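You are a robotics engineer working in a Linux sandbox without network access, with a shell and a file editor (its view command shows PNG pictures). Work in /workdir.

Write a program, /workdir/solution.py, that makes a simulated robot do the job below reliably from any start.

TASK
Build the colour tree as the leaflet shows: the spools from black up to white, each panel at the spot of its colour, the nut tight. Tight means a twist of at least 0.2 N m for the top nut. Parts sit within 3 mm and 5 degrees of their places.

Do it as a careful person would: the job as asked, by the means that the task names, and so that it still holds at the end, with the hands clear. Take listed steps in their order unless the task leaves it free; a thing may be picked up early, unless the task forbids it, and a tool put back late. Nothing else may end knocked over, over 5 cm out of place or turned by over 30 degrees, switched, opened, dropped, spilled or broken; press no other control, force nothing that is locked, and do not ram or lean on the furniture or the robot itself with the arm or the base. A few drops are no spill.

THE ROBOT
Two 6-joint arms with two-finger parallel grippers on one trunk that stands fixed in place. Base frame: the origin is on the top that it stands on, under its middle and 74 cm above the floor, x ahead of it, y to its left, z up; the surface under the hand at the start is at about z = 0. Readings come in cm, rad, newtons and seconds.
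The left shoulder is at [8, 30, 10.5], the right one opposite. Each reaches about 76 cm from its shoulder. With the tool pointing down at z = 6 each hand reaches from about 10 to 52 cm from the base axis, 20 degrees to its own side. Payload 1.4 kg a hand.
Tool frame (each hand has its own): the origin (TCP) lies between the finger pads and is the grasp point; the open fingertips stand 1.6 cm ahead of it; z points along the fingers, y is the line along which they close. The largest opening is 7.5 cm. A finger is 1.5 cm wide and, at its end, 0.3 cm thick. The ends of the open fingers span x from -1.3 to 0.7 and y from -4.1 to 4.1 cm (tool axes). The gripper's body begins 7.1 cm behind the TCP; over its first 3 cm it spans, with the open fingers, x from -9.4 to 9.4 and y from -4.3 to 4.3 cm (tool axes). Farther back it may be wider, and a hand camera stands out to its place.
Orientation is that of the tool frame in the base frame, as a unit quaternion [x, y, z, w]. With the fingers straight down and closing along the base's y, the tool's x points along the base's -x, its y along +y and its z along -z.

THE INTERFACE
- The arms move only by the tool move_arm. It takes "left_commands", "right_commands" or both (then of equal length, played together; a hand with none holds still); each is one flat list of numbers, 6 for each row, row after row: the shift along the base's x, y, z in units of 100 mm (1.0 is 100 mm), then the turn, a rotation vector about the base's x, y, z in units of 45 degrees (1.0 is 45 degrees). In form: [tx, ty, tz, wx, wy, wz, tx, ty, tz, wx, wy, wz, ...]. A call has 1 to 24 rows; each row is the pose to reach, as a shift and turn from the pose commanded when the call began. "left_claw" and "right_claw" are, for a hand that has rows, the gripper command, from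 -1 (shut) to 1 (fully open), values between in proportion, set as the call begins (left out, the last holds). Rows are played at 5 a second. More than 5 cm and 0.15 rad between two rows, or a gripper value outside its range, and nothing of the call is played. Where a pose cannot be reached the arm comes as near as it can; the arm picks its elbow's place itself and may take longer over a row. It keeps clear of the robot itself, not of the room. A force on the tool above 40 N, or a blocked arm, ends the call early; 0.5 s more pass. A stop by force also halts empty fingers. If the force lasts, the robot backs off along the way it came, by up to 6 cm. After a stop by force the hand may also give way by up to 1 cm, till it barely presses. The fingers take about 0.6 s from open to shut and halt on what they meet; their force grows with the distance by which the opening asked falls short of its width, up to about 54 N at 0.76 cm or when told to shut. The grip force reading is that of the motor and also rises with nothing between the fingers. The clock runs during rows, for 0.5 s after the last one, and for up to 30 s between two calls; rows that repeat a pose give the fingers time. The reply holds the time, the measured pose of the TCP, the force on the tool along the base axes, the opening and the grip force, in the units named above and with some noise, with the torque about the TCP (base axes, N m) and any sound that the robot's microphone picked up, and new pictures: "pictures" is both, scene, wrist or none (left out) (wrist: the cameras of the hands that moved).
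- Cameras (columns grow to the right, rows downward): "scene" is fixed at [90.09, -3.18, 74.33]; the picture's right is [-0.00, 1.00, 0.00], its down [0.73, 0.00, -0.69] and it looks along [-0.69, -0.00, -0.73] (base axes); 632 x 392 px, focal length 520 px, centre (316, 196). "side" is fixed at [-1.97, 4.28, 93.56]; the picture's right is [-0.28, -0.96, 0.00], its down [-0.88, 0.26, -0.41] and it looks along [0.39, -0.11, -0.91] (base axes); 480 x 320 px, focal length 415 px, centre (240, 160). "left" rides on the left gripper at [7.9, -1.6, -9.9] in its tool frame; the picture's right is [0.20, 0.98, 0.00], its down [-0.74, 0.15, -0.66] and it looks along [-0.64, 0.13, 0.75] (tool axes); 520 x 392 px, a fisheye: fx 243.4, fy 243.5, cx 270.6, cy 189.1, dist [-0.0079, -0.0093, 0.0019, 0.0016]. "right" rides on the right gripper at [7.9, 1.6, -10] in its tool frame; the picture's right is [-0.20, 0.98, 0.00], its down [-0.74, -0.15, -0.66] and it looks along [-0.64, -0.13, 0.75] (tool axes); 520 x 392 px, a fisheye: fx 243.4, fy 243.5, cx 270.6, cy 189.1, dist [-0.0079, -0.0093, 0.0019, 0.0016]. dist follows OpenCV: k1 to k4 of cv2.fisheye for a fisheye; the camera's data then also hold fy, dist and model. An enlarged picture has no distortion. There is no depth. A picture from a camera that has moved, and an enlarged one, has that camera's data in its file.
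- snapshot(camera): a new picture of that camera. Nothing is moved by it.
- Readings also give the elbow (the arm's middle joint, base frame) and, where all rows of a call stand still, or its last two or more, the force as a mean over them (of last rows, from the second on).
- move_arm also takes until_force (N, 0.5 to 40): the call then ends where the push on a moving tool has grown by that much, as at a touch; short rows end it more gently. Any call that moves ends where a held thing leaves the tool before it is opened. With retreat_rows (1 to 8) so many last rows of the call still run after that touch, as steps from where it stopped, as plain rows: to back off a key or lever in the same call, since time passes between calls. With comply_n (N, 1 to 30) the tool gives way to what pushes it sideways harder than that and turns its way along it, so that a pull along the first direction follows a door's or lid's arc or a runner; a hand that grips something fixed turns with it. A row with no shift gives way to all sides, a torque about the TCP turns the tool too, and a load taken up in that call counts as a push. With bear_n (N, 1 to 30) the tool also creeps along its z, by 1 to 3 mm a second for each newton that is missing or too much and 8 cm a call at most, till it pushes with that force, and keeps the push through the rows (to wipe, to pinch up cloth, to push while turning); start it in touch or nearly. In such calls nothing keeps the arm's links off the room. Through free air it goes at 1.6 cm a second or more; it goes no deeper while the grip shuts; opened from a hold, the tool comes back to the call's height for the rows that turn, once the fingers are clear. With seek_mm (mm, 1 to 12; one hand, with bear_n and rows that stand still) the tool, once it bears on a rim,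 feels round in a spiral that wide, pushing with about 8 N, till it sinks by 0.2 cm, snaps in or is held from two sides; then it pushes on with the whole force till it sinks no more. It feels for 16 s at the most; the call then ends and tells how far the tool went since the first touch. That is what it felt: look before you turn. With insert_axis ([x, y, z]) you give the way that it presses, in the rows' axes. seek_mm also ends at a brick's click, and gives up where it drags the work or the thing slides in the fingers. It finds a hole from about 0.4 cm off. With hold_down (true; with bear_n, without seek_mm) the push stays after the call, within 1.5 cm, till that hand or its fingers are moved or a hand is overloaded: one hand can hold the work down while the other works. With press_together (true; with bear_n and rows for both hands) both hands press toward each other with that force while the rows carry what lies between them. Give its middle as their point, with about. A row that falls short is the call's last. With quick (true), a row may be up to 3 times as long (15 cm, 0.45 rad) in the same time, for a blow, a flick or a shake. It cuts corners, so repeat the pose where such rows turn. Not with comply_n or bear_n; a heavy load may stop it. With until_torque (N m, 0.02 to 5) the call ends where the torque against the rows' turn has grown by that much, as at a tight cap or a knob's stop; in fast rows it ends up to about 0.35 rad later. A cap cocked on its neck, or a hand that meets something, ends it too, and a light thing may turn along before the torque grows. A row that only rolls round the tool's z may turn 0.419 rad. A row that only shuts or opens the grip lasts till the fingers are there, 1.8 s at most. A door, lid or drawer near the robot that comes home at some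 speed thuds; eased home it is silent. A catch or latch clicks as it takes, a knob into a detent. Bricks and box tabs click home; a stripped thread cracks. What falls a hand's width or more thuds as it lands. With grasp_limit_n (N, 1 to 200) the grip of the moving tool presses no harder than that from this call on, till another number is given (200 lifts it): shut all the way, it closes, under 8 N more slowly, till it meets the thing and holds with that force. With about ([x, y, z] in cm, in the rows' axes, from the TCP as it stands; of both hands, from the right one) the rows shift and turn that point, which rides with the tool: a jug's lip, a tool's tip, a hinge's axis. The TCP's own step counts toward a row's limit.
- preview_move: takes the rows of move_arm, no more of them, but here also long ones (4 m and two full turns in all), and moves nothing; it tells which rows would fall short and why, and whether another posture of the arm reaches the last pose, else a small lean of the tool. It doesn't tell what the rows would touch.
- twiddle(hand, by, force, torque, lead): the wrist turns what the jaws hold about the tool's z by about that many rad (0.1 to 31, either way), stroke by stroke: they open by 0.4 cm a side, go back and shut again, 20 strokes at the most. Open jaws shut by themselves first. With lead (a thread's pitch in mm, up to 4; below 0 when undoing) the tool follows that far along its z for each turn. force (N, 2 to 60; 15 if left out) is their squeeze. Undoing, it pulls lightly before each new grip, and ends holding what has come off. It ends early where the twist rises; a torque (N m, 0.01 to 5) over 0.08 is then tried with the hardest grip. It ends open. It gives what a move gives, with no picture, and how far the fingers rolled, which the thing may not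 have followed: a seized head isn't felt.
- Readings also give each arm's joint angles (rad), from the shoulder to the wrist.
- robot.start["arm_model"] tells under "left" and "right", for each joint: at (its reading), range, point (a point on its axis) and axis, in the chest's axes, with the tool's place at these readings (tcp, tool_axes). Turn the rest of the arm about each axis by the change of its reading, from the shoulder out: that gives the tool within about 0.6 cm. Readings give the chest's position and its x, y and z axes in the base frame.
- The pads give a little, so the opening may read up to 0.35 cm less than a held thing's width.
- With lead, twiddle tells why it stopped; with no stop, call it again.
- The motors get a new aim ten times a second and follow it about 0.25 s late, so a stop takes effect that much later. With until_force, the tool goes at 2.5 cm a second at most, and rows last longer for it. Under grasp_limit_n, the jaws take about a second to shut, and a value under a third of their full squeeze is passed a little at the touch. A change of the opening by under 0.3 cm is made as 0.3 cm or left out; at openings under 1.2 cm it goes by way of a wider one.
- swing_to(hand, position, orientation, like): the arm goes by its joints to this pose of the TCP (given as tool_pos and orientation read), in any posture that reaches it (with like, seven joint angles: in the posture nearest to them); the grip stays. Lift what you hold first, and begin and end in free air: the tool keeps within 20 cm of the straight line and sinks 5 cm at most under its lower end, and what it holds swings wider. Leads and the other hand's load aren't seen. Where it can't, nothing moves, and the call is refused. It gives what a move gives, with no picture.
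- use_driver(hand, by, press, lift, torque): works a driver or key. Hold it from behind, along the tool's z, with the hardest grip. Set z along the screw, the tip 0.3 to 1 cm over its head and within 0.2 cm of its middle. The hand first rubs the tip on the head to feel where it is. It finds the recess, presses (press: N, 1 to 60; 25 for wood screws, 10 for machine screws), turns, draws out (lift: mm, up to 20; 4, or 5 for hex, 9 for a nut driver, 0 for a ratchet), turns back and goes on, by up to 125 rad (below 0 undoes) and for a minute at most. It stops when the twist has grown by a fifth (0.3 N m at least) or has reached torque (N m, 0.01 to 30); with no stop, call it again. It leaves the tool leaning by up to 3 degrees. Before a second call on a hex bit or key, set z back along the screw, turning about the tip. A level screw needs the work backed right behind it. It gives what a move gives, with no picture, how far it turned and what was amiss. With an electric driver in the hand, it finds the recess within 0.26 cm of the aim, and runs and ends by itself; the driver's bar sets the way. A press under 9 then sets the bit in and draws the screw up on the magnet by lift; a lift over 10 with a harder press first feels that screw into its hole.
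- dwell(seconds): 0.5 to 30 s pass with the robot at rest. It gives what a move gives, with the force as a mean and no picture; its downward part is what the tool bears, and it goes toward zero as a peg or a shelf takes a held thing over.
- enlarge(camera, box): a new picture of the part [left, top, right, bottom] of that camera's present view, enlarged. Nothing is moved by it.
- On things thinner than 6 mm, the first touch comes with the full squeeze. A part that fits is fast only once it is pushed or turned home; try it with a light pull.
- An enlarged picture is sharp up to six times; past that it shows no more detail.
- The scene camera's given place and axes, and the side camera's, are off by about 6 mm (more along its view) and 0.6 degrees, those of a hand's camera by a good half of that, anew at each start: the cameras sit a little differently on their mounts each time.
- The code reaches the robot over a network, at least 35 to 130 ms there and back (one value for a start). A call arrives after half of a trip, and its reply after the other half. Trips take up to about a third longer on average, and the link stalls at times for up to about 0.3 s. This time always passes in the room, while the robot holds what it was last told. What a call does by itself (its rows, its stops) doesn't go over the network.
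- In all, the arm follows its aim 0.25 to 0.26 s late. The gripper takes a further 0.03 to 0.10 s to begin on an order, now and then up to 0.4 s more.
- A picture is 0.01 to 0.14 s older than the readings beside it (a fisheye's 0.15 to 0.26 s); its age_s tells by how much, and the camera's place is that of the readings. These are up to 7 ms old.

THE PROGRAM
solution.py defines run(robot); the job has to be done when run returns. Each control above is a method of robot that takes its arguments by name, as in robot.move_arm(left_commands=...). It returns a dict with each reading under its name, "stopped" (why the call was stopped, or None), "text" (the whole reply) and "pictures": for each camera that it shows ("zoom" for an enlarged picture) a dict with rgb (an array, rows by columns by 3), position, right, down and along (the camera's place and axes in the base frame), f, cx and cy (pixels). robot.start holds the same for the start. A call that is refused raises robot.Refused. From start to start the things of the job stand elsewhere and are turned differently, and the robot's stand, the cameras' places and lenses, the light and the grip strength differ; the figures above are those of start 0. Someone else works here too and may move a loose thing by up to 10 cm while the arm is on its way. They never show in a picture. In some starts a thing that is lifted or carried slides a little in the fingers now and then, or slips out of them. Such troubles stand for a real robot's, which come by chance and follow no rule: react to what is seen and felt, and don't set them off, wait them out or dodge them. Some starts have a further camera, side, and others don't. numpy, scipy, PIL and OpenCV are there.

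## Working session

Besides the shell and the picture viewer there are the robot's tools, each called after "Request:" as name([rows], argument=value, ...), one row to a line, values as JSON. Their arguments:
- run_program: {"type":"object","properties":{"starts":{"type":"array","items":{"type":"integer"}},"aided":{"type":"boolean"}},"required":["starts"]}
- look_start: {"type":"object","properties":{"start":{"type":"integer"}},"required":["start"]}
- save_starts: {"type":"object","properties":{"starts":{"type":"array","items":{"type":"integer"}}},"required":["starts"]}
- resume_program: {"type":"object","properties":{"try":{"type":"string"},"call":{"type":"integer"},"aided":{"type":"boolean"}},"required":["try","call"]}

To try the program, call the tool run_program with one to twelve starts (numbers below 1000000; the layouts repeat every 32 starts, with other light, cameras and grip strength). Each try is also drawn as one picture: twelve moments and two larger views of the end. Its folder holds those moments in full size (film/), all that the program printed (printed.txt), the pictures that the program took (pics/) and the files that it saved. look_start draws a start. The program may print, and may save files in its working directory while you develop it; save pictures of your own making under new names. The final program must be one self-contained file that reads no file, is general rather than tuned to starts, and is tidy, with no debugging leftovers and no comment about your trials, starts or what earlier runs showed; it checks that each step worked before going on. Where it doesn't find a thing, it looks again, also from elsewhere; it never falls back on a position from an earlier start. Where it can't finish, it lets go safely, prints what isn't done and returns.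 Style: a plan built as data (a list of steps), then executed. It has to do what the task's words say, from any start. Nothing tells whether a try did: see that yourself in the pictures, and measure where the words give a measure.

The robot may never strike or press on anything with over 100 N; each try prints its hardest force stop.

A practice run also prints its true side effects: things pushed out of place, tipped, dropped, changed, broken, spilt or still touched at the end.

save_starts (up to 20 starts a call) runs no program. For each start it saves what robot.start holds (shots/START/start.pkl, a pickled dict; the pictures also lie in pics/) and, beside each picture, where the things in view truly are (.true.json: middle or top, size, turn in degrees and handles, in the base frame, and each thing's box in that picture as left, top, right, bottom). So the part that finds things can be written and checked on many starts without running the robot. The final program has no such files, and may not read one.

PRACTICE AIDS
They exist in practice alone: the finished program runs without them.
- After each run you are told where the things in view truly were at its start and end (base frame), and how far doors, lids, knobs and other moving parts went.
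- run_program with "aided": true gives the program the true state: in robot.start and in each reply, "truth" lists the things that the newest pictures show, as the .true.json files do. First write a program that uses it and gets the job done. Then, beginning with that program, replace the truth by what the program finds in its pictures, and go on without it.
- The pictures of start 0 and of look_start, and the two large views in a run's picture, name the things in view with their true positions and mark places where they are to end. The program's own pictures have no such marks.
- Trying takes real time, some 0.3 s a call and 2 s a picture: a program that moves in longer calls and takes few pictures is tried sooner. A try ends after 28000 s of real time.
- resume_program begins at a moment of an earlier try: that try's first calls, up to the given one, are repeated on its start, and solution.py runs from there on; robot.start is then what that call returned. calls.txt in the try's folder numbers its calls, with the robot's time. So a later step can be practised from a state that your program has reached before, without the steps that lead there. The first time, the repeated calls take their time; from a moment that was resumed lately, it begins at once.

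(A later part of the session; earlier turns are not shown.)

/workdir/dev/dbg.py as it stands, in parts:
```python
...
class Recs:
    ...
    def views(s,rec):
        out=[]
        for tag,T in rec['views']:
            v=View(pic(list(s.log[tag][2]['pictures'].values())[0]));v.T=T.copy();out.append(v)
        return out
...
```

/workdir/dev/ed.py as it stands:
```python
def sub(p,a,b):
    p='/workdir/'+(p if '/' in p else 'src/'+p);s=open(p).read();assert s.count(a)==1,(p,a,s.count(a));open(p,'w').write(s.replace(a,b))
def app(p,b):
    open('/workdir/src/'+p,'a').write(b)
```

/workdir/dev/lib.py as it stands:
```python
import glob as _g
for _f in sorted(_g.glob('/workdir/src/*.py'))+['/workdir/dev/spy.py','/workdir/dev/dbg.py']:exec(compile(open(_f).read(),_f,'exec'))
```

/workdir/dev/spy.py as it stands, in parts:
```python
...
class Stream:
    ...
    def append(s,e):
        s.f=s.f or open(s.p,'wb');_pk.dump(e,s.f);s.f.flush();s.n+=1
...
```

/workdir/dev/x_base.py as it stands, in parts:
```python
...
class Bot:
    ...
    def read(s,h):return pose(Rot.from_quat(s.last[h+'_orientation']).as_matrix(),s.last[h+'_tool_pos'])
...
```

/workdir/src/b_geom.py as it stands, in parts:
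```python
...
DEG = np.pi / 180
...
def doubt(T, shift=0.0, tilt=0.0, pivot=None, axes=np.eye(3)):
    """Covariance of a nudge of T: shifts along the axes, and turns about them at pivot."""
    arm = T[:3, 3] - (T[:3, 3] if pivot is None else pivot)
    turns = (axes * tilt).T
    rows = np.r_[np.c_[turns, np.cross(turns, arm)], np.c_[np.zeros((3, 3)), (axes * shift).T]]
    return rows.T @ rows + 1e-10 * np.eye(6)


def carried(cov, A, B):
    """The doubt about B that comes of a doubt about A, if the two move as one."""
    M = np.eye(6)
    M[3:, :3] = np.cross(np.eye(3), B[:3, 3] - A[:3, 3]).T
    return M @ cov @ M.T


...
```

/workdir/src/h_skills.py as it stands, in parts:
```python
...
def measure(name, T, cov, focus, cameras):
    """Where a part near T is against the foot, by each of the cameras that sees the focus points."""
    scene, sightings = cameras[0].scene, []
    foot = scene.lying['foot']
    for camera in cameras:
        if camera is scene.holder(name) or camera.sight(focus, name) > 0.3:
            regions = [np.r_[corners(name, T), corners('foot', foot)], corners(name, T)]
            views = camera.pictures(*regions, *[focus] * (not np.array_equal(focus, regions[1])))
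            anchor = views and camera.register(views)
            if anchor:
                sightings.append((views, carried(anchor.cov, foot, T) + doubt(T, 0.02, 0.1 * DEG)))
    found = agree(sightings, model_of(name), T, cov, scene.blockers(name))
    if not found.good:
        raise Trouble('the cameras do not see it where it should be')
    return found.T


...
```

```bash
cd /workdir; python3 - <<'E'
exec(open('dev/ed.py').read())
sub('h_skills.py',"""                sightings.append((views, carried(anchor.cov, foot, T) + doubt(T, 0.02, 0.1 * DEG)))
""","""                depth = np.r_[0, 0, 0, 0.004 * (T[:3, 3] - views[0].eye)]
                sightings.append((views, carried(anchor.cov, foot, T) + doubt(T, 0.02, 0.1 * DEG) + np.outer(depth, depth)))
""")
E
for s in 38 66; do echo == $s; grep -v " w \| empty" runs/036_start$s/notes.txt | cut -c1-175; done
```

```text
== 38
[0] start 38
[82] survey foot [-0. -0.] -0.7 red 0.7/0 ora 0.2/0 yel 0.5/-0 gre 0.6/0 blu 0.1/-0 pur 0.1/0 bla 0.3 dar 0.3 mid 0.5 lig 0.1 whi 0.2 dis 0.2 nut 0.6 base [[-1.4, 0.1], [1.3, 
[82] >> drops black
[82]  at [ 13.8  -18.84   1.2 ] 0 true (array([ 13.9, -18.6,   1.2]), 0, 44.0)
[88]  loc l 0.76/198 [-0.3  0.1  0. ] err[-0.36 -0.12  0.03] tilt 0.2/0
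[97]  loc l 0.71/184 [-0.1 -0.1  0.3] err[-0.13 -0.07  0.17] tilt 1.1/1
[97] FETCHED black
[98] DROP black [19.29 -8.6  21.88]
[100] Trouble with "black": dropped
[100] regain
[179] survey foot [-0. -0.] -0.7 red 0.6/-0 ora 0.2/0 yel 0.5/-0 gre 0.7/0 blu 0.2/0 pur 0.2/0 bla 84.8 dar 0.2 mid 0.6 lig 0.3 whi 0.2 dis 0.2 nut 0.6 base [[-1.4, 0.1], [1.4
[179]  at [ 9.42 73.8   1.9 ] 90 true (array([ 19.9, -10.3,   3.8]), 0, 38.0)
[185] locate failed black 0.26/128
[185] Trouble with "black": it is not where it was
[185] regain
[308] survey foot [-0. -0.] -0.7 red 0.5/0 ora 0.3/0 yel 0.4/-0 gre 0.4/-2 blu 0.1/0 pur 0.3/0 bla MISSING dar 0.2 mid 0.3 lig 0.2 whi 0.2 dis 0.2 nut 0.5 base [[-1.4, 0.1], [
[308] Trouble with "black": it is not to be found
[308] regain
[388] survey foot [-0. -0.] -0.7 red 0.5/-0 ora 0.2/0 yel 0.4/-0 gre 0.6/0 blu 0.1/-0 pur 0.2/0 bla 84.8 dar 0.2 mid 0.6 lig 0.1 whi 0.1 dis 0.3 nut 0.5 base [[-1.4, 0.1], [1.
[388]  at [13.57 74.28  1.9 ] 90 true (array([ 19.9, -10.3,   3.8]), 0, 38.0)
[393] locate failed black 0.35/196
[393] Trouble with "black": it is not where it was
[393] regain
[521] survey foot [-0. -0.] -0.7 red 0.4/0 ora 0.2/-0 yel 0.4/-0 gre 0.6/0 blu 0.2/0 pur 0.2/0 bla MISSING dar 0.3 mid 0.3 lig 0.1 whi 0.3 dis 0.2 nut 0.5 base [[-1.4, 0.1], [
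[521] Trouble with "black": it is not to be found
[521] RESULT black False left 1 true (array([ 19.9, -10.3,   3.8]), 0, 38.0)
[521] >> drops yellow
[521]  at [ 43.51 -43.35   7.54] 0 true (array([ 43.6, -43. ,   7.4]), 0, 0.0)
[526]  look r 0.73/276 [-0.   0.4 -0. ] err[-0.16 -0.08 -0.12] tilt 0.7/0 yaw -0.2
[529]  look ss 0.91/133 0.90/128 [ 0.  -0.3 -0.1] err[-0.14 -0.31 -0.21] tilt 0.3/0 yaw -0.8
[531]  loc r 0.74/214 [-0.  -0.3  0. ] err[-0.2  -0.29 -0.12] tilt 0.3/0 yaw -0.5
[538]  look ss 0.89/122 [ 0.  -0.2  0. ] err[-0.11 -0.38 -0.03] tilt 1.0/0 yaw -1.3
[540]  loc r 0.81/182 [-0.   0.1 -0. ] err[-0.17 -0.18 -0.04] tilt 0.7/0 yaw -0.5
[543]  look ss 0.76/151 0.67/140 [ 0.1 -0.1 -0.1] err[-0.06 -0.14 -0.05] tilt 71.6/72 yaw -0.2
[545]  loc r 0.77/182 [ 0.   0.1 -0. ] err[-0.13  0.01  0.01] tilt 71.6/72 yaw -0.1
[550]  look ss 0.76/151 0.67/142 [ 0.1 -0.1 -0.1] err[ 0.   -0.19  0.02] tilt 71.7/72 yaw -0.2
[552]  loc l 0.61/186 [ 0.1 -0.2 -0. ] err[-0.04 -0.21  0.1 ] tilt 71.4/72 yaw -0.2
[561]  look ss 0.72/154 0.66/141 [ 0.1  0.  -0.1] err[ 0.01 -0.23 -0.17] tilt 71.8/72 yaw 0.1
[563]  loc l 0.57/182 [-0.  -0.2 -0.1] err[-0.16 -0.4  -0.04] tilt 71.4/72 yaw -0.2
[566]  look ss 0.72/145 0.66/141 [ 0.   0.  -0.2] err[ 0.15 -0.21 -0.25] tilt 82.6/83 yaw -0.4
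[568]  loc l 0.58/184 [-0.  0. -0.] err[ 0.08 -0.23 -0.04] tilt 82.4/83 yaw -0.4
[572]  look ss 0.72/145 0.66/141 [ 0.1  0.  -0.2] err[ 0.1  -0.19 -0.19] tilt 82.6/83 yaw -0.5
[574]  loc r 0.61/178 [-0.2  0.2  0.1] err[-0.17 -0.07  0.11] tilt 83.0/83 yaw -0.2
[583]  look ss 0.77/132 0.65/117 [ 0.2 -0.1 -0.2] err[ 0.04 -0.12 -0.15] tilt 82.3/82 yaw -0.6
[585]  loc r 0.78/86 [ 0.   0.1 -0. ] err[-0.16  0.01 -0.04] tilt 82.5/82 yaw -0.3
[585] FETCHED yellow
[586] DROP yellow [31.98 -0.74 12.2 ]
[588] Trouble with "yellow": dropped
[588] regain
[672] survey foot [-0. -0.] -0.7 red 0.5/0 ora 0.2/0 yel 0.6/0 gre 0.5/1 blu 0.2/-0 pur 0.2/0 bla 84.6 dar 0.3 mid 0.5 lig 0.1 whi 0.2 dis 0.3 nut 0.5 base [[-1.4, 0.1], [1.3,
[672]  at [ 28.46 -14.25   1.3 ] 95 true (array([ 28.6, -13.8,   1.9]), 95, -24.0)
[678]  look r 0.63/284 [-0.4 -0.1  0.4] err[-0.4  -0.32 -0.18] tilt 94.9/95 yaw -0.2
[681]  look ss 0.86/168 0.77/114 [ 0.3  0.1 -0. ] err[-0.07 -0.22 -0.27] tilt 95.3/95 yaw -0.1
[683]  loc r 0.73/336 [0.3 0.1 0.1] err[-0.14 -0.2  -0.04] tilt 95.0/95 yaw -0.2
[690]  look ss 0.86/118 0.76/80 [ 0.   0.1 -0.1] err[-0.07 -0.14 -0.1 ] tilt 95.3/95 yaw 0.6
[692]  loc r 0.71/286 [ 0.  0. -0.] err[-0.12 -0.19 -0.01] tilt 94.8/95 yaw 0.2
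[695]  look ss 0.84/126 0.83/120 [ 0.   0.  -0.2] err[ 0.04 -0.18 -0.26] tilt 66.7/67 yaw 0.5
[697]  loc r 0.75/290 [-0.1  0.1  0.2] err[-0.07 -0.13  0.1 ] tilt 67.1/67 yaw 0.1
[701]  look ss 0.84/126 0.81/119 [ 0.1 -0.1 -0.4] err[ 0.02 -0.16 -0.2 ] tilt 66.7/67 yaw 0.6
[703]  loc l 0.52/188 [-0.1 -0.1 -0.1] err[-0.12 -0.23  0.06] tilt 66.8/67 yaw 0.1
[713]  look ss 0.86/141 0.90/120 [ 0.1  0.  -0.2] err[ 0.1  -0.15 -0.14] tilt 66.7/67 yaw 0.3
[715]  loc l 0.66/28 [-0.1 -0.   0. ] err[-0.09 -0.18  0.1 ] tilt 66.7/67 yaw 0.3
[718]  look ss 0.83/140 0.80/98 [ 0.2 -0.1 -0.3] err[ 0.19 -0.17 -0.31] tilt 70.7/71 yaw -0.4
[720]  loc l 0.69/28 [-0. -0.  0.] err[ 0.03 -0.09  0.  ] tilt 70.6/71 yaw -0.5
[724]  look ss 0.84/140 0.81/97 [ 0.2 -0.1 -0.3] err[ 0.09 -0.15 -0.33] tilt 70.8/71 yaw -0.4
[726]  loc r 0.72/174 [-0.1  0.1  0. ] err[-0.12 -0.04  0.01] tilt 70.8/71 yaw -0.1
[735]  look ss 0.83/100 0.80/90 [ 0.2 -0.2 -0.2] err[ 0.08 -0.13 -0.1 ] tilt 70.5/71 yaw -0.6
[737]  loc r 0.82/84 [ 0.1 -0.1 -0. ] err[ 0.06 -0.11  0.01] tilt 70.7/71 yaw -0.4
[737] FETCHED yellow
[739] DROP yellow [25.97 -8.46  6.15]
[741] Trouble with "yellow": dropped
[741] regain
[861] survey foot [-0. -0.] -0.7 red 0.5/1 ora 0.3/0 gre 0.4/1 blu 0.2/0 pur 0.3/0 bla MISSING dar 0.2 mid 0.5 lig 0.2 whi 0.2 dis 0.3 nut 0.6 base [[-1.4, 0.1], [1.3, -0.0]] 
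[865]  look lss 0.74/312 [ 1.3 -0.9 -3.7] err[-0.34 -0.11 -0.13] tilt 52.5/53 yaw 0.3
[869]  look ss 0.85/90 0.88/66 [ 0.2 -0.   0. ] err[-0.2  -0.22 -0.1 ] tilt 52.7/53 yaw -0.2
[871]  loc r 0.72/140 [ 0.3 -0.   0.2] err[-0.1  -0.21  0.01] tilt 52.9/53 yaw 0.0
[875]  look ss 0.71/163 0.75/158 [ 0.1  0.  -0.1] err[ 0.16 -0.14 -0.17] tilt 82.0/82 yaw -0.5
[877]  loc r 0.73/138 [-0.1  0.   0.1] err[-0.07 -0.13 -0.03] tilt 82.0/82 yaw -0.3
[881]  look ss 0.74/163 0.75/158 [ 0.3 -0.  -0.2] err[ 0.17 -0.11 -0.2 ] tilt 82.0/82 yaw -0.5
[883]  loc l 0.71/196 [ 0.1 -0.  -0. ] err[-0.06 -0.09 -0.05] tilt 81.7/82 yaw -0.8
[895]  look ss 0.73/147 0.73/142 [ 0.2  0.1 -0.2] err[ 0.13 -0.08 -0.26] tilt 81.8/82 yaw -0.3
[897]  loc l 0.70/28 [ 0.1  0.1 -0.1] err[ 0.01 -0.07 -0.16] tilt 81.7/82 yaw -0.3
[900]  look ss 0.84/140 0.80/103 [ 0.2 -0.1 -0.2] err[ 0.16 -0.14 -0.3 ] tilt 70.7/71 yaw -0.0
[902]  loc l 0.68/28 [-0. -0. -0.] err[-0.07 -0.09 -0.13] tilt 70.6/71 yaw -0.2
[906]  look ss 0.84/140 0.79/103 [ 0.2 -0.1 -0.2] err[ 0.1  -0.16 -0.41] tilt 70.7/71 yaw 0.0
[908]  loc r 0.73/176 [-0.   0.1  0.2] err[-0.12 -0.02 -0.01] tilt 70.8/71 yaw 0.3
[916]  look ss 0.83/102 0.78/93 [ 0.1 -0.2 -0.3] err[ 0.03 -0.13 -0.15] tilt 69.9/70 yaw -0.9
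[918]  loc r 0.79/96 [ 0.1 -0.1 -0.1] err[ 0.01 -0.08 -0.05] tilt 70.2/70 yaw -0.6
[918] FETCHED yellow
[956]   tap lag 0.55 Fz 19 [-0.32 -0.07 -0.05]
[977]   tap lag 0.63 Fz 19 [-0.28  0.03  0.  ]
[1011]   tap lag -0.0 Fz 2 [-0.01 -0.05 -0.63]
[1026]  sits yellow True 0.85/808 0.80/696 0.85/454 0.88/573 0.85/447 0.63/249 0.71/184 0.64/126 [-0.01 -0.02 -0.  ] [-0.1 -0.1 -0. ]
[1026] RESULT yellow True left 0 true (array([ 23. , -11.1,   7.8]), 0, -66.0)
[1026] cpu 775
== 66
[0] start 66
[83] survey foot [ 0.  -0.2] -0.5 red 0.7/1 ora 0.3/1 yel 0.6/1 gre 0.6/1 blu 0.3/1 pur 0.1/1 bla 0.3 dar 0.0 mid 0.5 lig 0.3 whi 0.2 dis 0.3 nut 0.5 base [[0.4, -0.6], [-0.5,
[83] >> drops nut
[83]  at [14.27 -6.74  1.14] 0 true (array([14.1, -6.5,  0.9]), 0, 57.0)
[88]  loc l 0.72/176 [-0.  -0.  -0.1] err[ 0.16 -0.25 -0.11] tilt 0.1/0
[96]  loc l 0.69/166 [0.  0.1 0.1] err[ 0.24 -0.17  0.08] tilt 0.3/1
[96] FETCHED nut
[97] DROP nut [36.06 19.39 22.6 ]
[99] Trouble with "nut": dropped
[99] regain
[182] survey foot [ 0.  -0.2] -0.5 red 0.5/1 ora 0.4/1 yel 0.5/1 gre 0.6/1 blu 0.2/1 pur 0.1/0 bla 0.3 dar 2.2 mid 0.4 lig 0.3 whi 0.2 dis 0.4 nut 33.5 base [[0.4, -0.6], [-0.
[182]  at [12.67 27.28  0.55] 180 true (array([36. , 19.5, 23.5]), 9, 145.0)
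[182] Trouble with "nut": no hand can reach it
[182] regain
[263] survey foot [ 0.  -0.2] -0.5 red 0.6/1 ora 0.2/1 yel 0.6/1 gre 0.5/1 blu 0.3/1 pur 0.1/0 bla 0.3 dar 2.1 mid 0.4 lig 0.3 whi 0.2 dis 0.4 nut 33.5 base [[0.3, -0.6], [-0.
[263]  at [12.63 27.3   0.55] 180 true (array([36. , 19.5, 23.5]), 9, 145.0)
[263] Trouble with "nut": no hand can reach it
[263] regain
[344] survey foot [ 0.  -0.2] -0.5 red 0.6/1 ora 0.2/1 yel 0.6/1 gre 0.3/1 blu 0.2/1 pur 0.1/0 bla 0.3 dar 2.0 mid 0.5 lig 0.3 whi 0.2 dis 0.3 nut 33.4 base [[0.3, -0.6], [-0.
[344]  at [12.73 27.13  0.55] 180 true (array([36. , 19.5, 23.5]), 9, 145.0)
[344] Trouble with "nut": no hand can reach it
[344] regain
[425] survey foot [ 0.  -0.2] -0.5 red 0.6/1 ora 0.2/1 yel 0.6/1 gre 0.6/1 blu 0.3/1 pur 0.1/0 bla 0.3 dar 2.0 mid 0.6 lig 0.3 whi 0.2 dis 0.4 nut 33.5 base [[0.4, -0.6], [-0.
[425]  at [12.67 27.33  0.55] 180 true (array([36. , 19.5, 23.5]), 9, 145.0)
[425] Trouble with "nut": no hand can reach it
[425] RESULT nut False left 1 true (array([36. , 19.5, 23.5]), 9, 145.0)
[425] >> drops orange
[425]  at [41.64 44.21  7.6 ] 1 true (array([41.5, 44.3,  7.4]), 2, -4.0)
[430]  look l 0.66/286 [-0.2 -0.3 -0. ] err[-0.02 -0.38 -0.1 ] tilt 1.6/2 yaw -0.0
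[432]  look ss 0.87/125 [0.2 0.3 0.1] err[ 0.1  -0.05 -0.03] tilt 1.5/2 yaw 0.1
[434]  loc l 0.78/222 [ 0.1  0.1 -0. ] err[ 0.01 -0.22 -0.12] tilt 1.9/2 yaw 0.0
[442]  look ss 0.82/135 [0.1 0.2 0. ] err[ 0.38 -0.07  3.32] tilt 1.1/2 yaw 0.4
[444]  loc l 0.85/186 [-0.1 -0.  -0. ] err[ 0.18 -0.24  3.25] tilt 0.5/2 yaw -0.1
[448]  look ss 0.76/153 0.67/152 [-0.5 -0.3  0.1] err[ -5.06 -34.74  21.45] tilt 78.0/2 yaw 3.7
[450]  loc l 0.73/194 [-0.6 -0.4  0.1] err[ -5.16 -34.82  21.45] tilt 78.2/2 yaw 3.5
[455]  look ss 0.74/153 0.67/146 [0.1 0.1 0. ] err[ -5.1  -34.77  21.43] tilt 78.1/2 yaw 3.6
[457]  loc r 0.63/204 [ 0.   0.1 -0. ] err[ -5.13 -34.77  21.38] tilt 78.4/2 yaw 3.4
[465]  look ss 0.76/150 0.61/141 [ 0.1 -0.   0. ] err[ -5.08 -34.72  21.42] tilt 78.4/2 yaw 3.7
[467]  loc r 0.54/176 [ 0.1 -0.   0. ] err[ -5.04 -34.76  21.4 ] tilt 78.6/2 yaw 3.6
[470]  look ss 0.78/149 0.68/66 [ 0.   0.1 -0.1] err[ -8.76 -50.59  22.1 ] tilt 86.0/2 yaw 29.7
[472]  loc r 0.66/176 [ 0.   0.1 -0. ] err[ -8.76 -50.6   22.18] tilt 86.0/2 yaw 29.7
[477]  look ss 0.78/149 0.67/66 [ 0.  -0.  -0.1] err[ -8.77 -50.59  22.17] tilt 86.0/2 yaw 29.8
[479]  loc l 0.69/236 [-0.2 -0.   0.1] err[ -8.91 -50.62  22.3 ] tilt 86.5/2 yaw 29.1
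[488]  look ss 0.82/134 0.75/74 [ 0.1 -0.  -0.2] err[ -8.81 -50.62  22.23] tilt 86.1/2 yaw 29.6
[490]  loc l 0.74/198 [ 0.1  0.  -0.1] err[ -8.84 -50.57  22.26] tilt 86.5/2 yaw 29.3
[490] FETCHED orange
[491] DROP orange [50.78  4.65 34.61]
[493] Trouble with "orange": dropped
[493] regain
[595] survey foot [ 0.  -0.2] -0.5 red 0.4/1 ora 34.5/-178 yel 0.6/1 gre 0.5/1 blu 0.3/1 pur 0.3/0 bla 0.3 dar 2.0 mid 0.4 lig 0.4 whi 0.2 dis 0.5 nut 33.5 base [[0.3, -0.6], 
[595]  at [46.86 10.85  0.55] 90 true (array([41.5, 44.3,  7.4]), 2, -4.0)
[595] Trouble with "orange": no hand can reach it
[595] regain
[722] survey foot [ 0.  -0.2] -0.5 red 0.4/1 ora MISSING yel 0.5/1 gre 0.4/1 blu 0.2/1 pur 0.1/0 bla 0.3 dar 2.0 mid 0.4 lig 0.2 whi 0.2 dis 0.5 nut 33.5 base [[0.3, -0.5], [-
[722] Trouble with "orange": it is not to be found
[722] regain
[825] survey foot [ 0.  -0.2] -0.5 red 0.6/1 ora 34.4/-179 yel 0.6/1 gre 0.5/1 blu 0.4/1 pur 0.2/0 bla 0.3 dar 2.1 mid 0.5 lig 0.3 whi 0.2 dis 0.4 nut 33.5 base [[0.3, -0.5], 
[825]  at [46.77 11.02  0.62] 90 true (array([41.5, 44.3,  7.4]), 2, -4.0)
[825] Trouble with "orange": no hand can reach it
[825] RESULT orange False left 0 true (array([41.5, 44.3,  7.4]), 2, -4.0)
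[825] >> drops disc
[825]  at [12.18 47.99  0.4 ] 0 true (array([12.2, 48.2,  0.4]), 0, -82.0)
[830]  loc l 0.78/228 [-0.1  0.1 -0.1] err[-0.13 -0.15 -0.07] tilt 0.2/0
[836]  loc l 0.82/224 [ 0.1 -0.1  0. ] err[-0.02  0.07  3.23] tilt 0.5/0
[836] FETCHED disc
[837] DROP disc [18.01 48.19  6.36]
[839] Trouble with "disc": dropped
[839] regain
[945] survey foot [ 0.  -0.2] -0.5 red 0.6/1 ora 34.5/-179 yel 0.5/1 gre 0.5/1 blu 0.3/1 pur 0.2/0 bla 0.3 dar 2.0 mid 0.4 lig 0.4 whi 0.2 dis 5.6 nut 33.5 base [[0.3, -0.5], 
[945]  at [18.09 47.97  0.4 ] 0 true (array([12.2, 48.2,  0.4]), 0, -82.0)
[950]  loc l 0.78/228 [-0.   0.2 -0. ] err[ 5.86  0.01 -0.04] tilt 0.3/0
[956]  loc l 0.78/220 [ 0.1  0.1 -0. ] err[5.89 0.04 3.2 ] tilt 0.5/0
[956] FETCHED disc
[963] RESULT disc True left 0 true (array([12.2, 48.2,  0.4]), 0, -82.0)
[963] cpu 949
```

```bash
cd /workdir; for s in 70 40; do echo == $s; grep -v " w \| empty\| look\| sits" runs/036_start$s/notes.txt | cut -c1-150 | grep -v "loc .* tilt [0-9][0-9]"; done; ls runs/036_start66/film
```

```text
== 70
[0] start 70
[83] survey foot [-0.5  0.8] -0.5 red 0.6/-0 ora 0.2/0 yel 0.6/0 gre 0.8/0 blu 0.5/0 pur 0.1/1 bla 0.2 dar 0.3 mid 0.5 lig 0.2 whi 0.2 dis 0.2 nut 0.8
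[83] >> drops disc
[83]  at [ 5.03 13.51  0.4 ] 0 true (array([ 5.5, 12.8,  0.4]), 0, 105.0)
[94]  loc r 0.76/232 [-0.2 -0.   0. ] err[-0.65  0.68  0.04] tilt 0.3/0
[99] Trouble with "disc": the fingers did not get hold of it
[99] regain
[183] survey foot [-0.5  0.8] -0.5 red 0.5/-0 ora 0.2/-0 yel 0.4/0 gre 0.7/0 blu 0.5/0 pur 0.1/0 bla 0.2 dar 0.3 mid 0.6 lig 0.2 whi 0.2 dis 0.3 nut 0
[183]  at [-0.84 17.09  0.4 ] 0 true (array([-0.4, 16.4,  0.4]), 0, 106.0)
[195]  loc r 0.70/240 [-0.   0.3  0. ] err[-0.47  0.96  0.  ] tilt 0.4/0
[196] Trouble with "disc": the right arm fell short
[196] regain
[202] Trouble with "disc": the right arm fell short
[202] RESULT disc False left 0 true (array([-0.4, 16.4,  0.4]), 0, 106.0)
[202] >> drops red
[202]  at [ 43.28 -36.19   7.58] 0 true (array([ 43.6, -36.8,   7.4]), 0, 0.0)
[207] Trouble with "red": the right arm fell short
[207] regain
[291] survey foot [-0.5  0.8] -0.5 red 0.5/-0 ora 0.2/-0 yel 0.5/0 gre 0.7/0 blu 0.5/0 pur 0.2/0 bla 0.2 dar 0.3 mid 0.6 lig 0.2 whi 0.2 dis 0.3 nut 0
[291]  at [ 43.29 -36.16   7.57] 0 true (array([ 43.6, -36.8,   7.4]), 0, 0.0)
[303]  loc r 0.66/218 [ 0.1  0.1 -0.1] err[-0.57  0.7  -0.18] tilt 0.1/0 yaw -0.4
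[314]  loc r 0.78/162 [0.  0.1 0.1] err[-0.61  0.84 -0.01] tilt 0.8/1 yaw -0.5
[314] FETCHED red
[316] DROP red [16.34  0.44 21.06]
[318] Trouble with "red": dropped
[318] regain
[396] survey foot [-0.5  0.8] -0.5 red 0.4/0 ora 0.2/-0 yel 0.5/0 gre 0.6/-0 blu 0.5/0 pur 0.2/0 bla 0.1 dar 0.3 mid 0.5 lig 0.2 whi 0.2 dis 0.2 nut 0
[396]  at [ 7.57 -3.84 -0.04] 90 true (array([ 8.2, -4.4,  0.3]), 90, 169.0)
[442] locate failed red 0.75/20
[458] FETCHED red
[496]   tap lag 0.04 Fz 0 [-0.07 -0.03 -0.67]
[511] RESULT red True left 0 true (array([14.8, -5.2,  7.8]), 0, 175.0)
[511] >> drops white
[511]  at [20.36  9.63  1.2 ] 0 true (array([20.9,  8.8,  1.2]), 0, -25.0)
[518]  loc l 0.69/178 [0. 0. 0.] err[-0.53  0.85  0.02] tilt 0.2/0
[526]  loc l 0.59/156 [ 0. -0.  0.] err[-0.54  0.81  0.02] tilt 0.9/1
[526] FETCHED white
[527] DROP white [21.38  7.83  5.69]
[529] Trouble with "white": dropped
[529] regain
[611] survey foot [-0.5  0.8] -0.5 ora 0.3/-0 yel 0.5/0 gre 0.8/0 blu 0.5/0 pur 0.2/0 bla 0.1 dar 0.3 mid 0.5 lig 0.3 whi 0.3 dis 0.2 nut 0.7 base [[-
[611]  at [20.56 11.51  1.4 ] 90 true (array([21.2, 10.7,  1.3]), 90, 54.0)
[636]  loc r 0.60/170 [-0.2 -0.3  0. ] err[-0.52  0.64  0.04] tilt 0.1/180
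[643]  loc r 0.65/166 [-0.1  0.  -0. ] err[-0.58  0.62  0.05] tilt 0.5/180
[643] FETCHED white
[650] RESULT white True left 0 true (array([22.5, 11.2,  1.2]), 180, -133.0)
[650] cpu 301
== 40
[0] start None
[83] survey foot [ 0.  -0.2] -0.7 red 0.4/0 ora 0.2/-0 yel 0.3/0 gre 0.6/-0 blu 0.3/-0 pur 0.1/1 bla 0.4 dar 0.1 mid 0.3 lig 0.2 whi 0.0 dis 0.2 nut 0
[83] > put the orange panel in its slot
[92]  loc l 0.82/177 [-0.   0.1 -0.1] err[ 0.22 -0.03 -0.14] tilt 2.0/2 yaw -0.7
[101]  loc l 0.82/155 [-0.4  0.2 -0.6] err[ 0.14 -0.08  0.03] tilt 1.3/1 yaw -0.9
[227]   tap lag 0.08 Fz 0 [ 0.09  0.01 -0.62]
[242] > put the red panel in its slot
[254]  loc r 0.72/182 [ 0.1  0.1 -0. ] err[-0.17 -0.21 -0.11] tilt 2.3/2 yaw -0.7
[263]  loc r 0.62/284 [ 0.  -0.1  0.1] err[-0.12 -0.25 -0.07] tilt 3.3/3 yaw -0.5
[292] locate failed red 0.88/18
[336]   tap lag -0.18 Fz 2 [-0.   -0.05 -0.77]
[349] > put the purple panel in its slot
[360]  loc l 0.76/186 [0.2 0.1 0. ] err[ 0.27 -0.11 -0.07] tilt 1.9/2 yaw -0.4
[367]  loc l 0.78/202 [-0.1 -0.2  0.1] err[ 0.19 -0.11  0.1 ] tilt 1.3/1 yaw 0.1
[395] locate failed purple 0.38/112
[479]   tap lag 0.01 Fz 1 [ 0.02 -0.02 -0.68]
[494] > put the blue panel in its slot
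[505]  loc l 0.72/210 [0.2 0.2 0. ] err[ 0.25 -0.08 -0.04] tilt 2.1/2 yaw 0.2
[511]  loc l 0.77/204 [-0.1 -0.1  0. ] err[ 0.14 -0.02  0.18] tilt 1.1/0 yaw 0.2
[567]   tap lag 0.05 Fz 2 [ 0.02  0.05 -0.57]
[594]  loc r 0.58/192 [ 0.1  0.5 -0. ] err[0.14 0.08 0.08] tilt 3.1/3 yaw -0.7
[609] > put the green panel in its slot
[620]  loc r 0.57/302 [ 0.2  0.1 -0.1] err[ 0.06 -0.14 -0.18] tilt 2.5/2 yaw -0.5
[629]  loc r 0.58/320 [-0.1 -0.   0.1] err[ 0.   -0.09 -0.03] tilt 2.9/3 yaw -0.7
[657] locate failed green 0.89/18
[711]   tap lag 0.15 Fz 0 [-0.04 -0.03 -0.55]
[726] > put the yellow panel in its slot
[726] Trouble with "put the yellow panel in its slot": no hand can reach it
[726] regain
[812] survey foot [ 0.  -0.2] -0.7 yel 0.3/0 bla 0.3 dar 0.1 mid 0.3 lig 0.1 whi 0.1 dis 0.2 nut 0.5 base [[-0.6, 0.3], [-1.0, 0.3]] t 1010
[812] Trouble with "put the yellow panel in its slot": no hand can reach it
[812] regain
[893] survey foot [ 0.  -0.2] -0.7 yel 0.3/0 bla 0.3 dar 0.1 mid 0.3 lig 0.2 whi 0.0 dis 0.2 nut 0.5 base [[-0.6, 0.3], [-1.0, 0.3]] t 1128
[893] Trouble with "put the yellow panel in its slot": no hand can reach it
[893] Not done: put the yellow panel in its slot
[893] cpu 231
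00_0s.png
01_57s.png
02_91s.png
03_187s.png
04_257s.png
05_436s.png
06_598s.png
07_826s.png
08_999s.png
09_1223s.png
10_1366s.png
11_1676s.png
```

View /workdir/runs/036_start66/film.png

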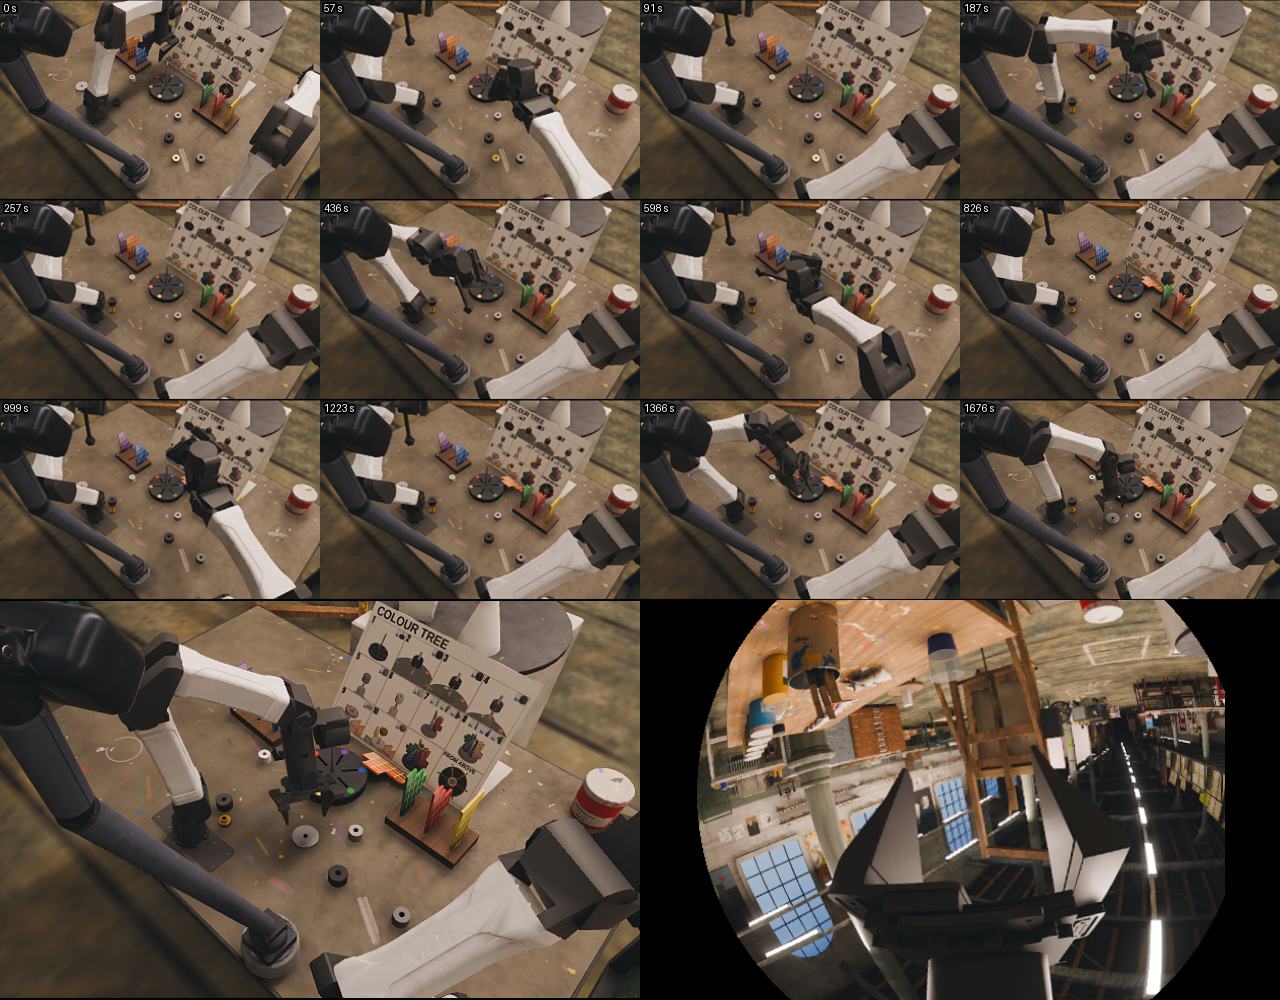

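```bash
cd /workdir; export OMP_NUM_THREADS=1 OPENBLAS_NUM_THREADS=1; cat dev/calls.py; python3 dev/calls.py 036_start70 83 102 disc | cut -c1-220; python3 dev/calls.py 036_start70 195 207 disc | cut -c1-260
```

```text
# calls.py RUN a b [thing]
exec(open('/workdir/dev/lib.py').read())
a,b=int(sys.argv[2]),int(sys.argv[3]);th=LONG.get(sys.argv[4]) if len(sys.argv)>4 else None
with open(f'/workdir/runs/{sys.argv[1]}/log.pkl','rb') as f:
  for i in range(b+1):
    n,k,r=pickle.load(f)
    if i<a or not isinstance(r,dict):continue
    t=[t for t in r.get('truth') or [] if t['name']==th];t=f"{t[0]['centre']} {t[0]['yaw']:.0f}/{t[0]['tilt']}" if t else ''
    if n=='move_arm':
        s='left' if 'left_commands' in k else 'right';c=k[s+'_commands']
        print(i,s[0],len(c)//6,np.round(np.array(c[-6:])*[10,10,10,45,45,45],1).tolist(),k.get(s+'_claw',''),'|',r[s+'_tool_pos'],np.round(r[s+'_contact_force']).astype(int).tolist(),r[s+'_gripper_width'],r[s+'_gripper_force'],t,(r['stopped'] or '')[:70])
    elif n=='snapshot':print(i,n,k.get('camera'),t)
83 r 16 [5.8, -31.6, 13.4, 8.6, -33.8, -83.6]  | [25.09, -39.96, 37.64] [0, 0, -3] 7.49 0.1 [5.5, 12.8, 0.4] 105/0 
90 r 2 [0.0, 0.0, 0.0, 0.0, 0.0, 0.0] 1.0 | [25.08, -39.98, 37.79] [0, -1, -1] 7.49 0.0 [5.5, 12.8, 0.4] 105/0 
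91 r 24 [-13.2, 54.6, -21.5, -10.0, 7.8, 136.3]  | [11.7, 14.52, 16.83] [0, 0, 1] 7.49 0.1 [5.5, 12.8, 0.4] 105/0 
92 r 5 [-6.7, -2.1, -7.5, -11.8, -4.7, 11.0]  | [5.12, 12.52, 9.11] [0, 0, 0] 7.49 0.1 [5.5, 12.8, 0.4] 105/0 
93 snapshot right [5.5, 12.8, 0.4] 105/0
95 r 5 [-0.1, -0.2, -3.2, -0.1, 0.0, -0.0]  | [5.1, 11.99, 5.74] [0, -1, 2] 7.49 0.0 [-0.4, 16.4, 0.4] 106/0 
96 r 2 [-0.0, 0.4, 0.2, -0.0, 0.0, -0.0]  | [5.07, 12.53, 5.82] [-1, -3, 0] 7.49 0.1 [-0.4, 16.4, 0.4] 106/0 
97 r 4 [-1.0, 1.5, -2.2, -0.0, 0.1, 0.0]  | [4.13, 13.65, 3.57] [1, -4, 3] 7.49 0.1 [-0.4, 16.4, 0.4] 106/0 
98 r 2 [-0.1, 0.3, 0.0, -0.1, 0.0, -0.0]  | [4.11, 14.08, 3.61] [-1, -3, 2] 7.49 0.1 [-0.4, 16.4, 0.4] 106/0 
99 r 2 [0.0, 0.0, 0.0, 0.0, 0.0, 0.0] -1.0 | [4.1, 14.33, 3.68] [1, -2, 0] 0.0 11.2 [-0.4, 16.4, 0.4] 106/0 
100 l 2 [0.0, 0.0, 0.0, 0.0, 0.0, 0.0] 1.0 | [23.44, 39.58, 35.29] [2, 0, 0] 7.49 0.1 [-0.4, 16.4, 0.4] 106/0 
101 r 2 [0.0, 0.0, 0.0, 0.0, 0.0, 0.0] -0.6 | [4.1, 14.34, 3.69] [0, -1, -1] 1.49 0.0 [-0.4, 16.4, 0.4] 106/0 
102 r 7 [1.4, -2.2, 3.3, -0.1, -0.2, -0.0]  | [5.67, 12.29, 6.72] [-1, 1, -1] 1.49 0.1 [-0.4, 16.4, 0.4] 106/0 
196 r 5 [-0.3, 0.6, -2.9, 0.8, 0.3, 0.7]  | [0.3, 16.95, 6.81] [2, -2, 10] 7.46 0.0 [-0.4, 16.4, 0.4] 106/0 
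197 l 2 [0.0, 0.0, 0.0, 0.0, 0.0, 0.0] 1.0 | [23.36, 39.62, 35.17] [0, -2, 0] 7.49 0.0 [-0.4, 16.4, 0.4] 106/0 
198 l 10 [4.4, -2.8, 4.3, 0.9, 0.2, 0.0]  | [28.15, 36.59, 39.93] [-1, 1, 1] 7.49 0.2 [-0.4, 16.4, 0.4] 106/0 
199 r 2 [0.0, 0.0, 0.0, 0.0, 0.0, 0.0] 1.0 | [0.2, 16.91, 6.72] [1, -3, 6] 7.46 0.1 [-0.4, 16.4, 0.4] 106/0 
200 r 2 [0.5, -0.1, 0.5, -0.1, -0.0, -0.0]  | [0.51, 16.9, 6.79] [-2, -4, 1] 7.49 0.0 [-0.4, 16.4, 0.4] 106/0 
201 l 17 [-4.4, 2.8, -4.3, -0.9, -0.2, -0.0]  | [23.67, 39.64, 35.62] [0, 1, 2] 7.49 0.1 [-0.4, 16.4, 0.4] 106/0 
202 r 24 [37.0, -41.2, 23.4, 3.2, -9.3, -132.9]  | [0.52, 16.89, 6.81] [-2, -4, 1] 7.49 0.2 [-0.4, 16.4, 0.4] 106/0 
206 r 2 [0.0, 0.0, 0.0, 0.0, 0.0, 0.0] -0.19999999999999996 | [0.91, 17.46, 6.69] [1, 0, 0] 2.97 0.1 [-0.4, 16.4, 0.4] 106/0 
207 r 24 [39.6, -25.2, 28.3, 4.2, 40.3, -149.2]  | [2.67, 17.81, 6.88] [0, 0, -2] 2.97 0.0 [-0.4, 16.4, 0.4] 106/0 
```

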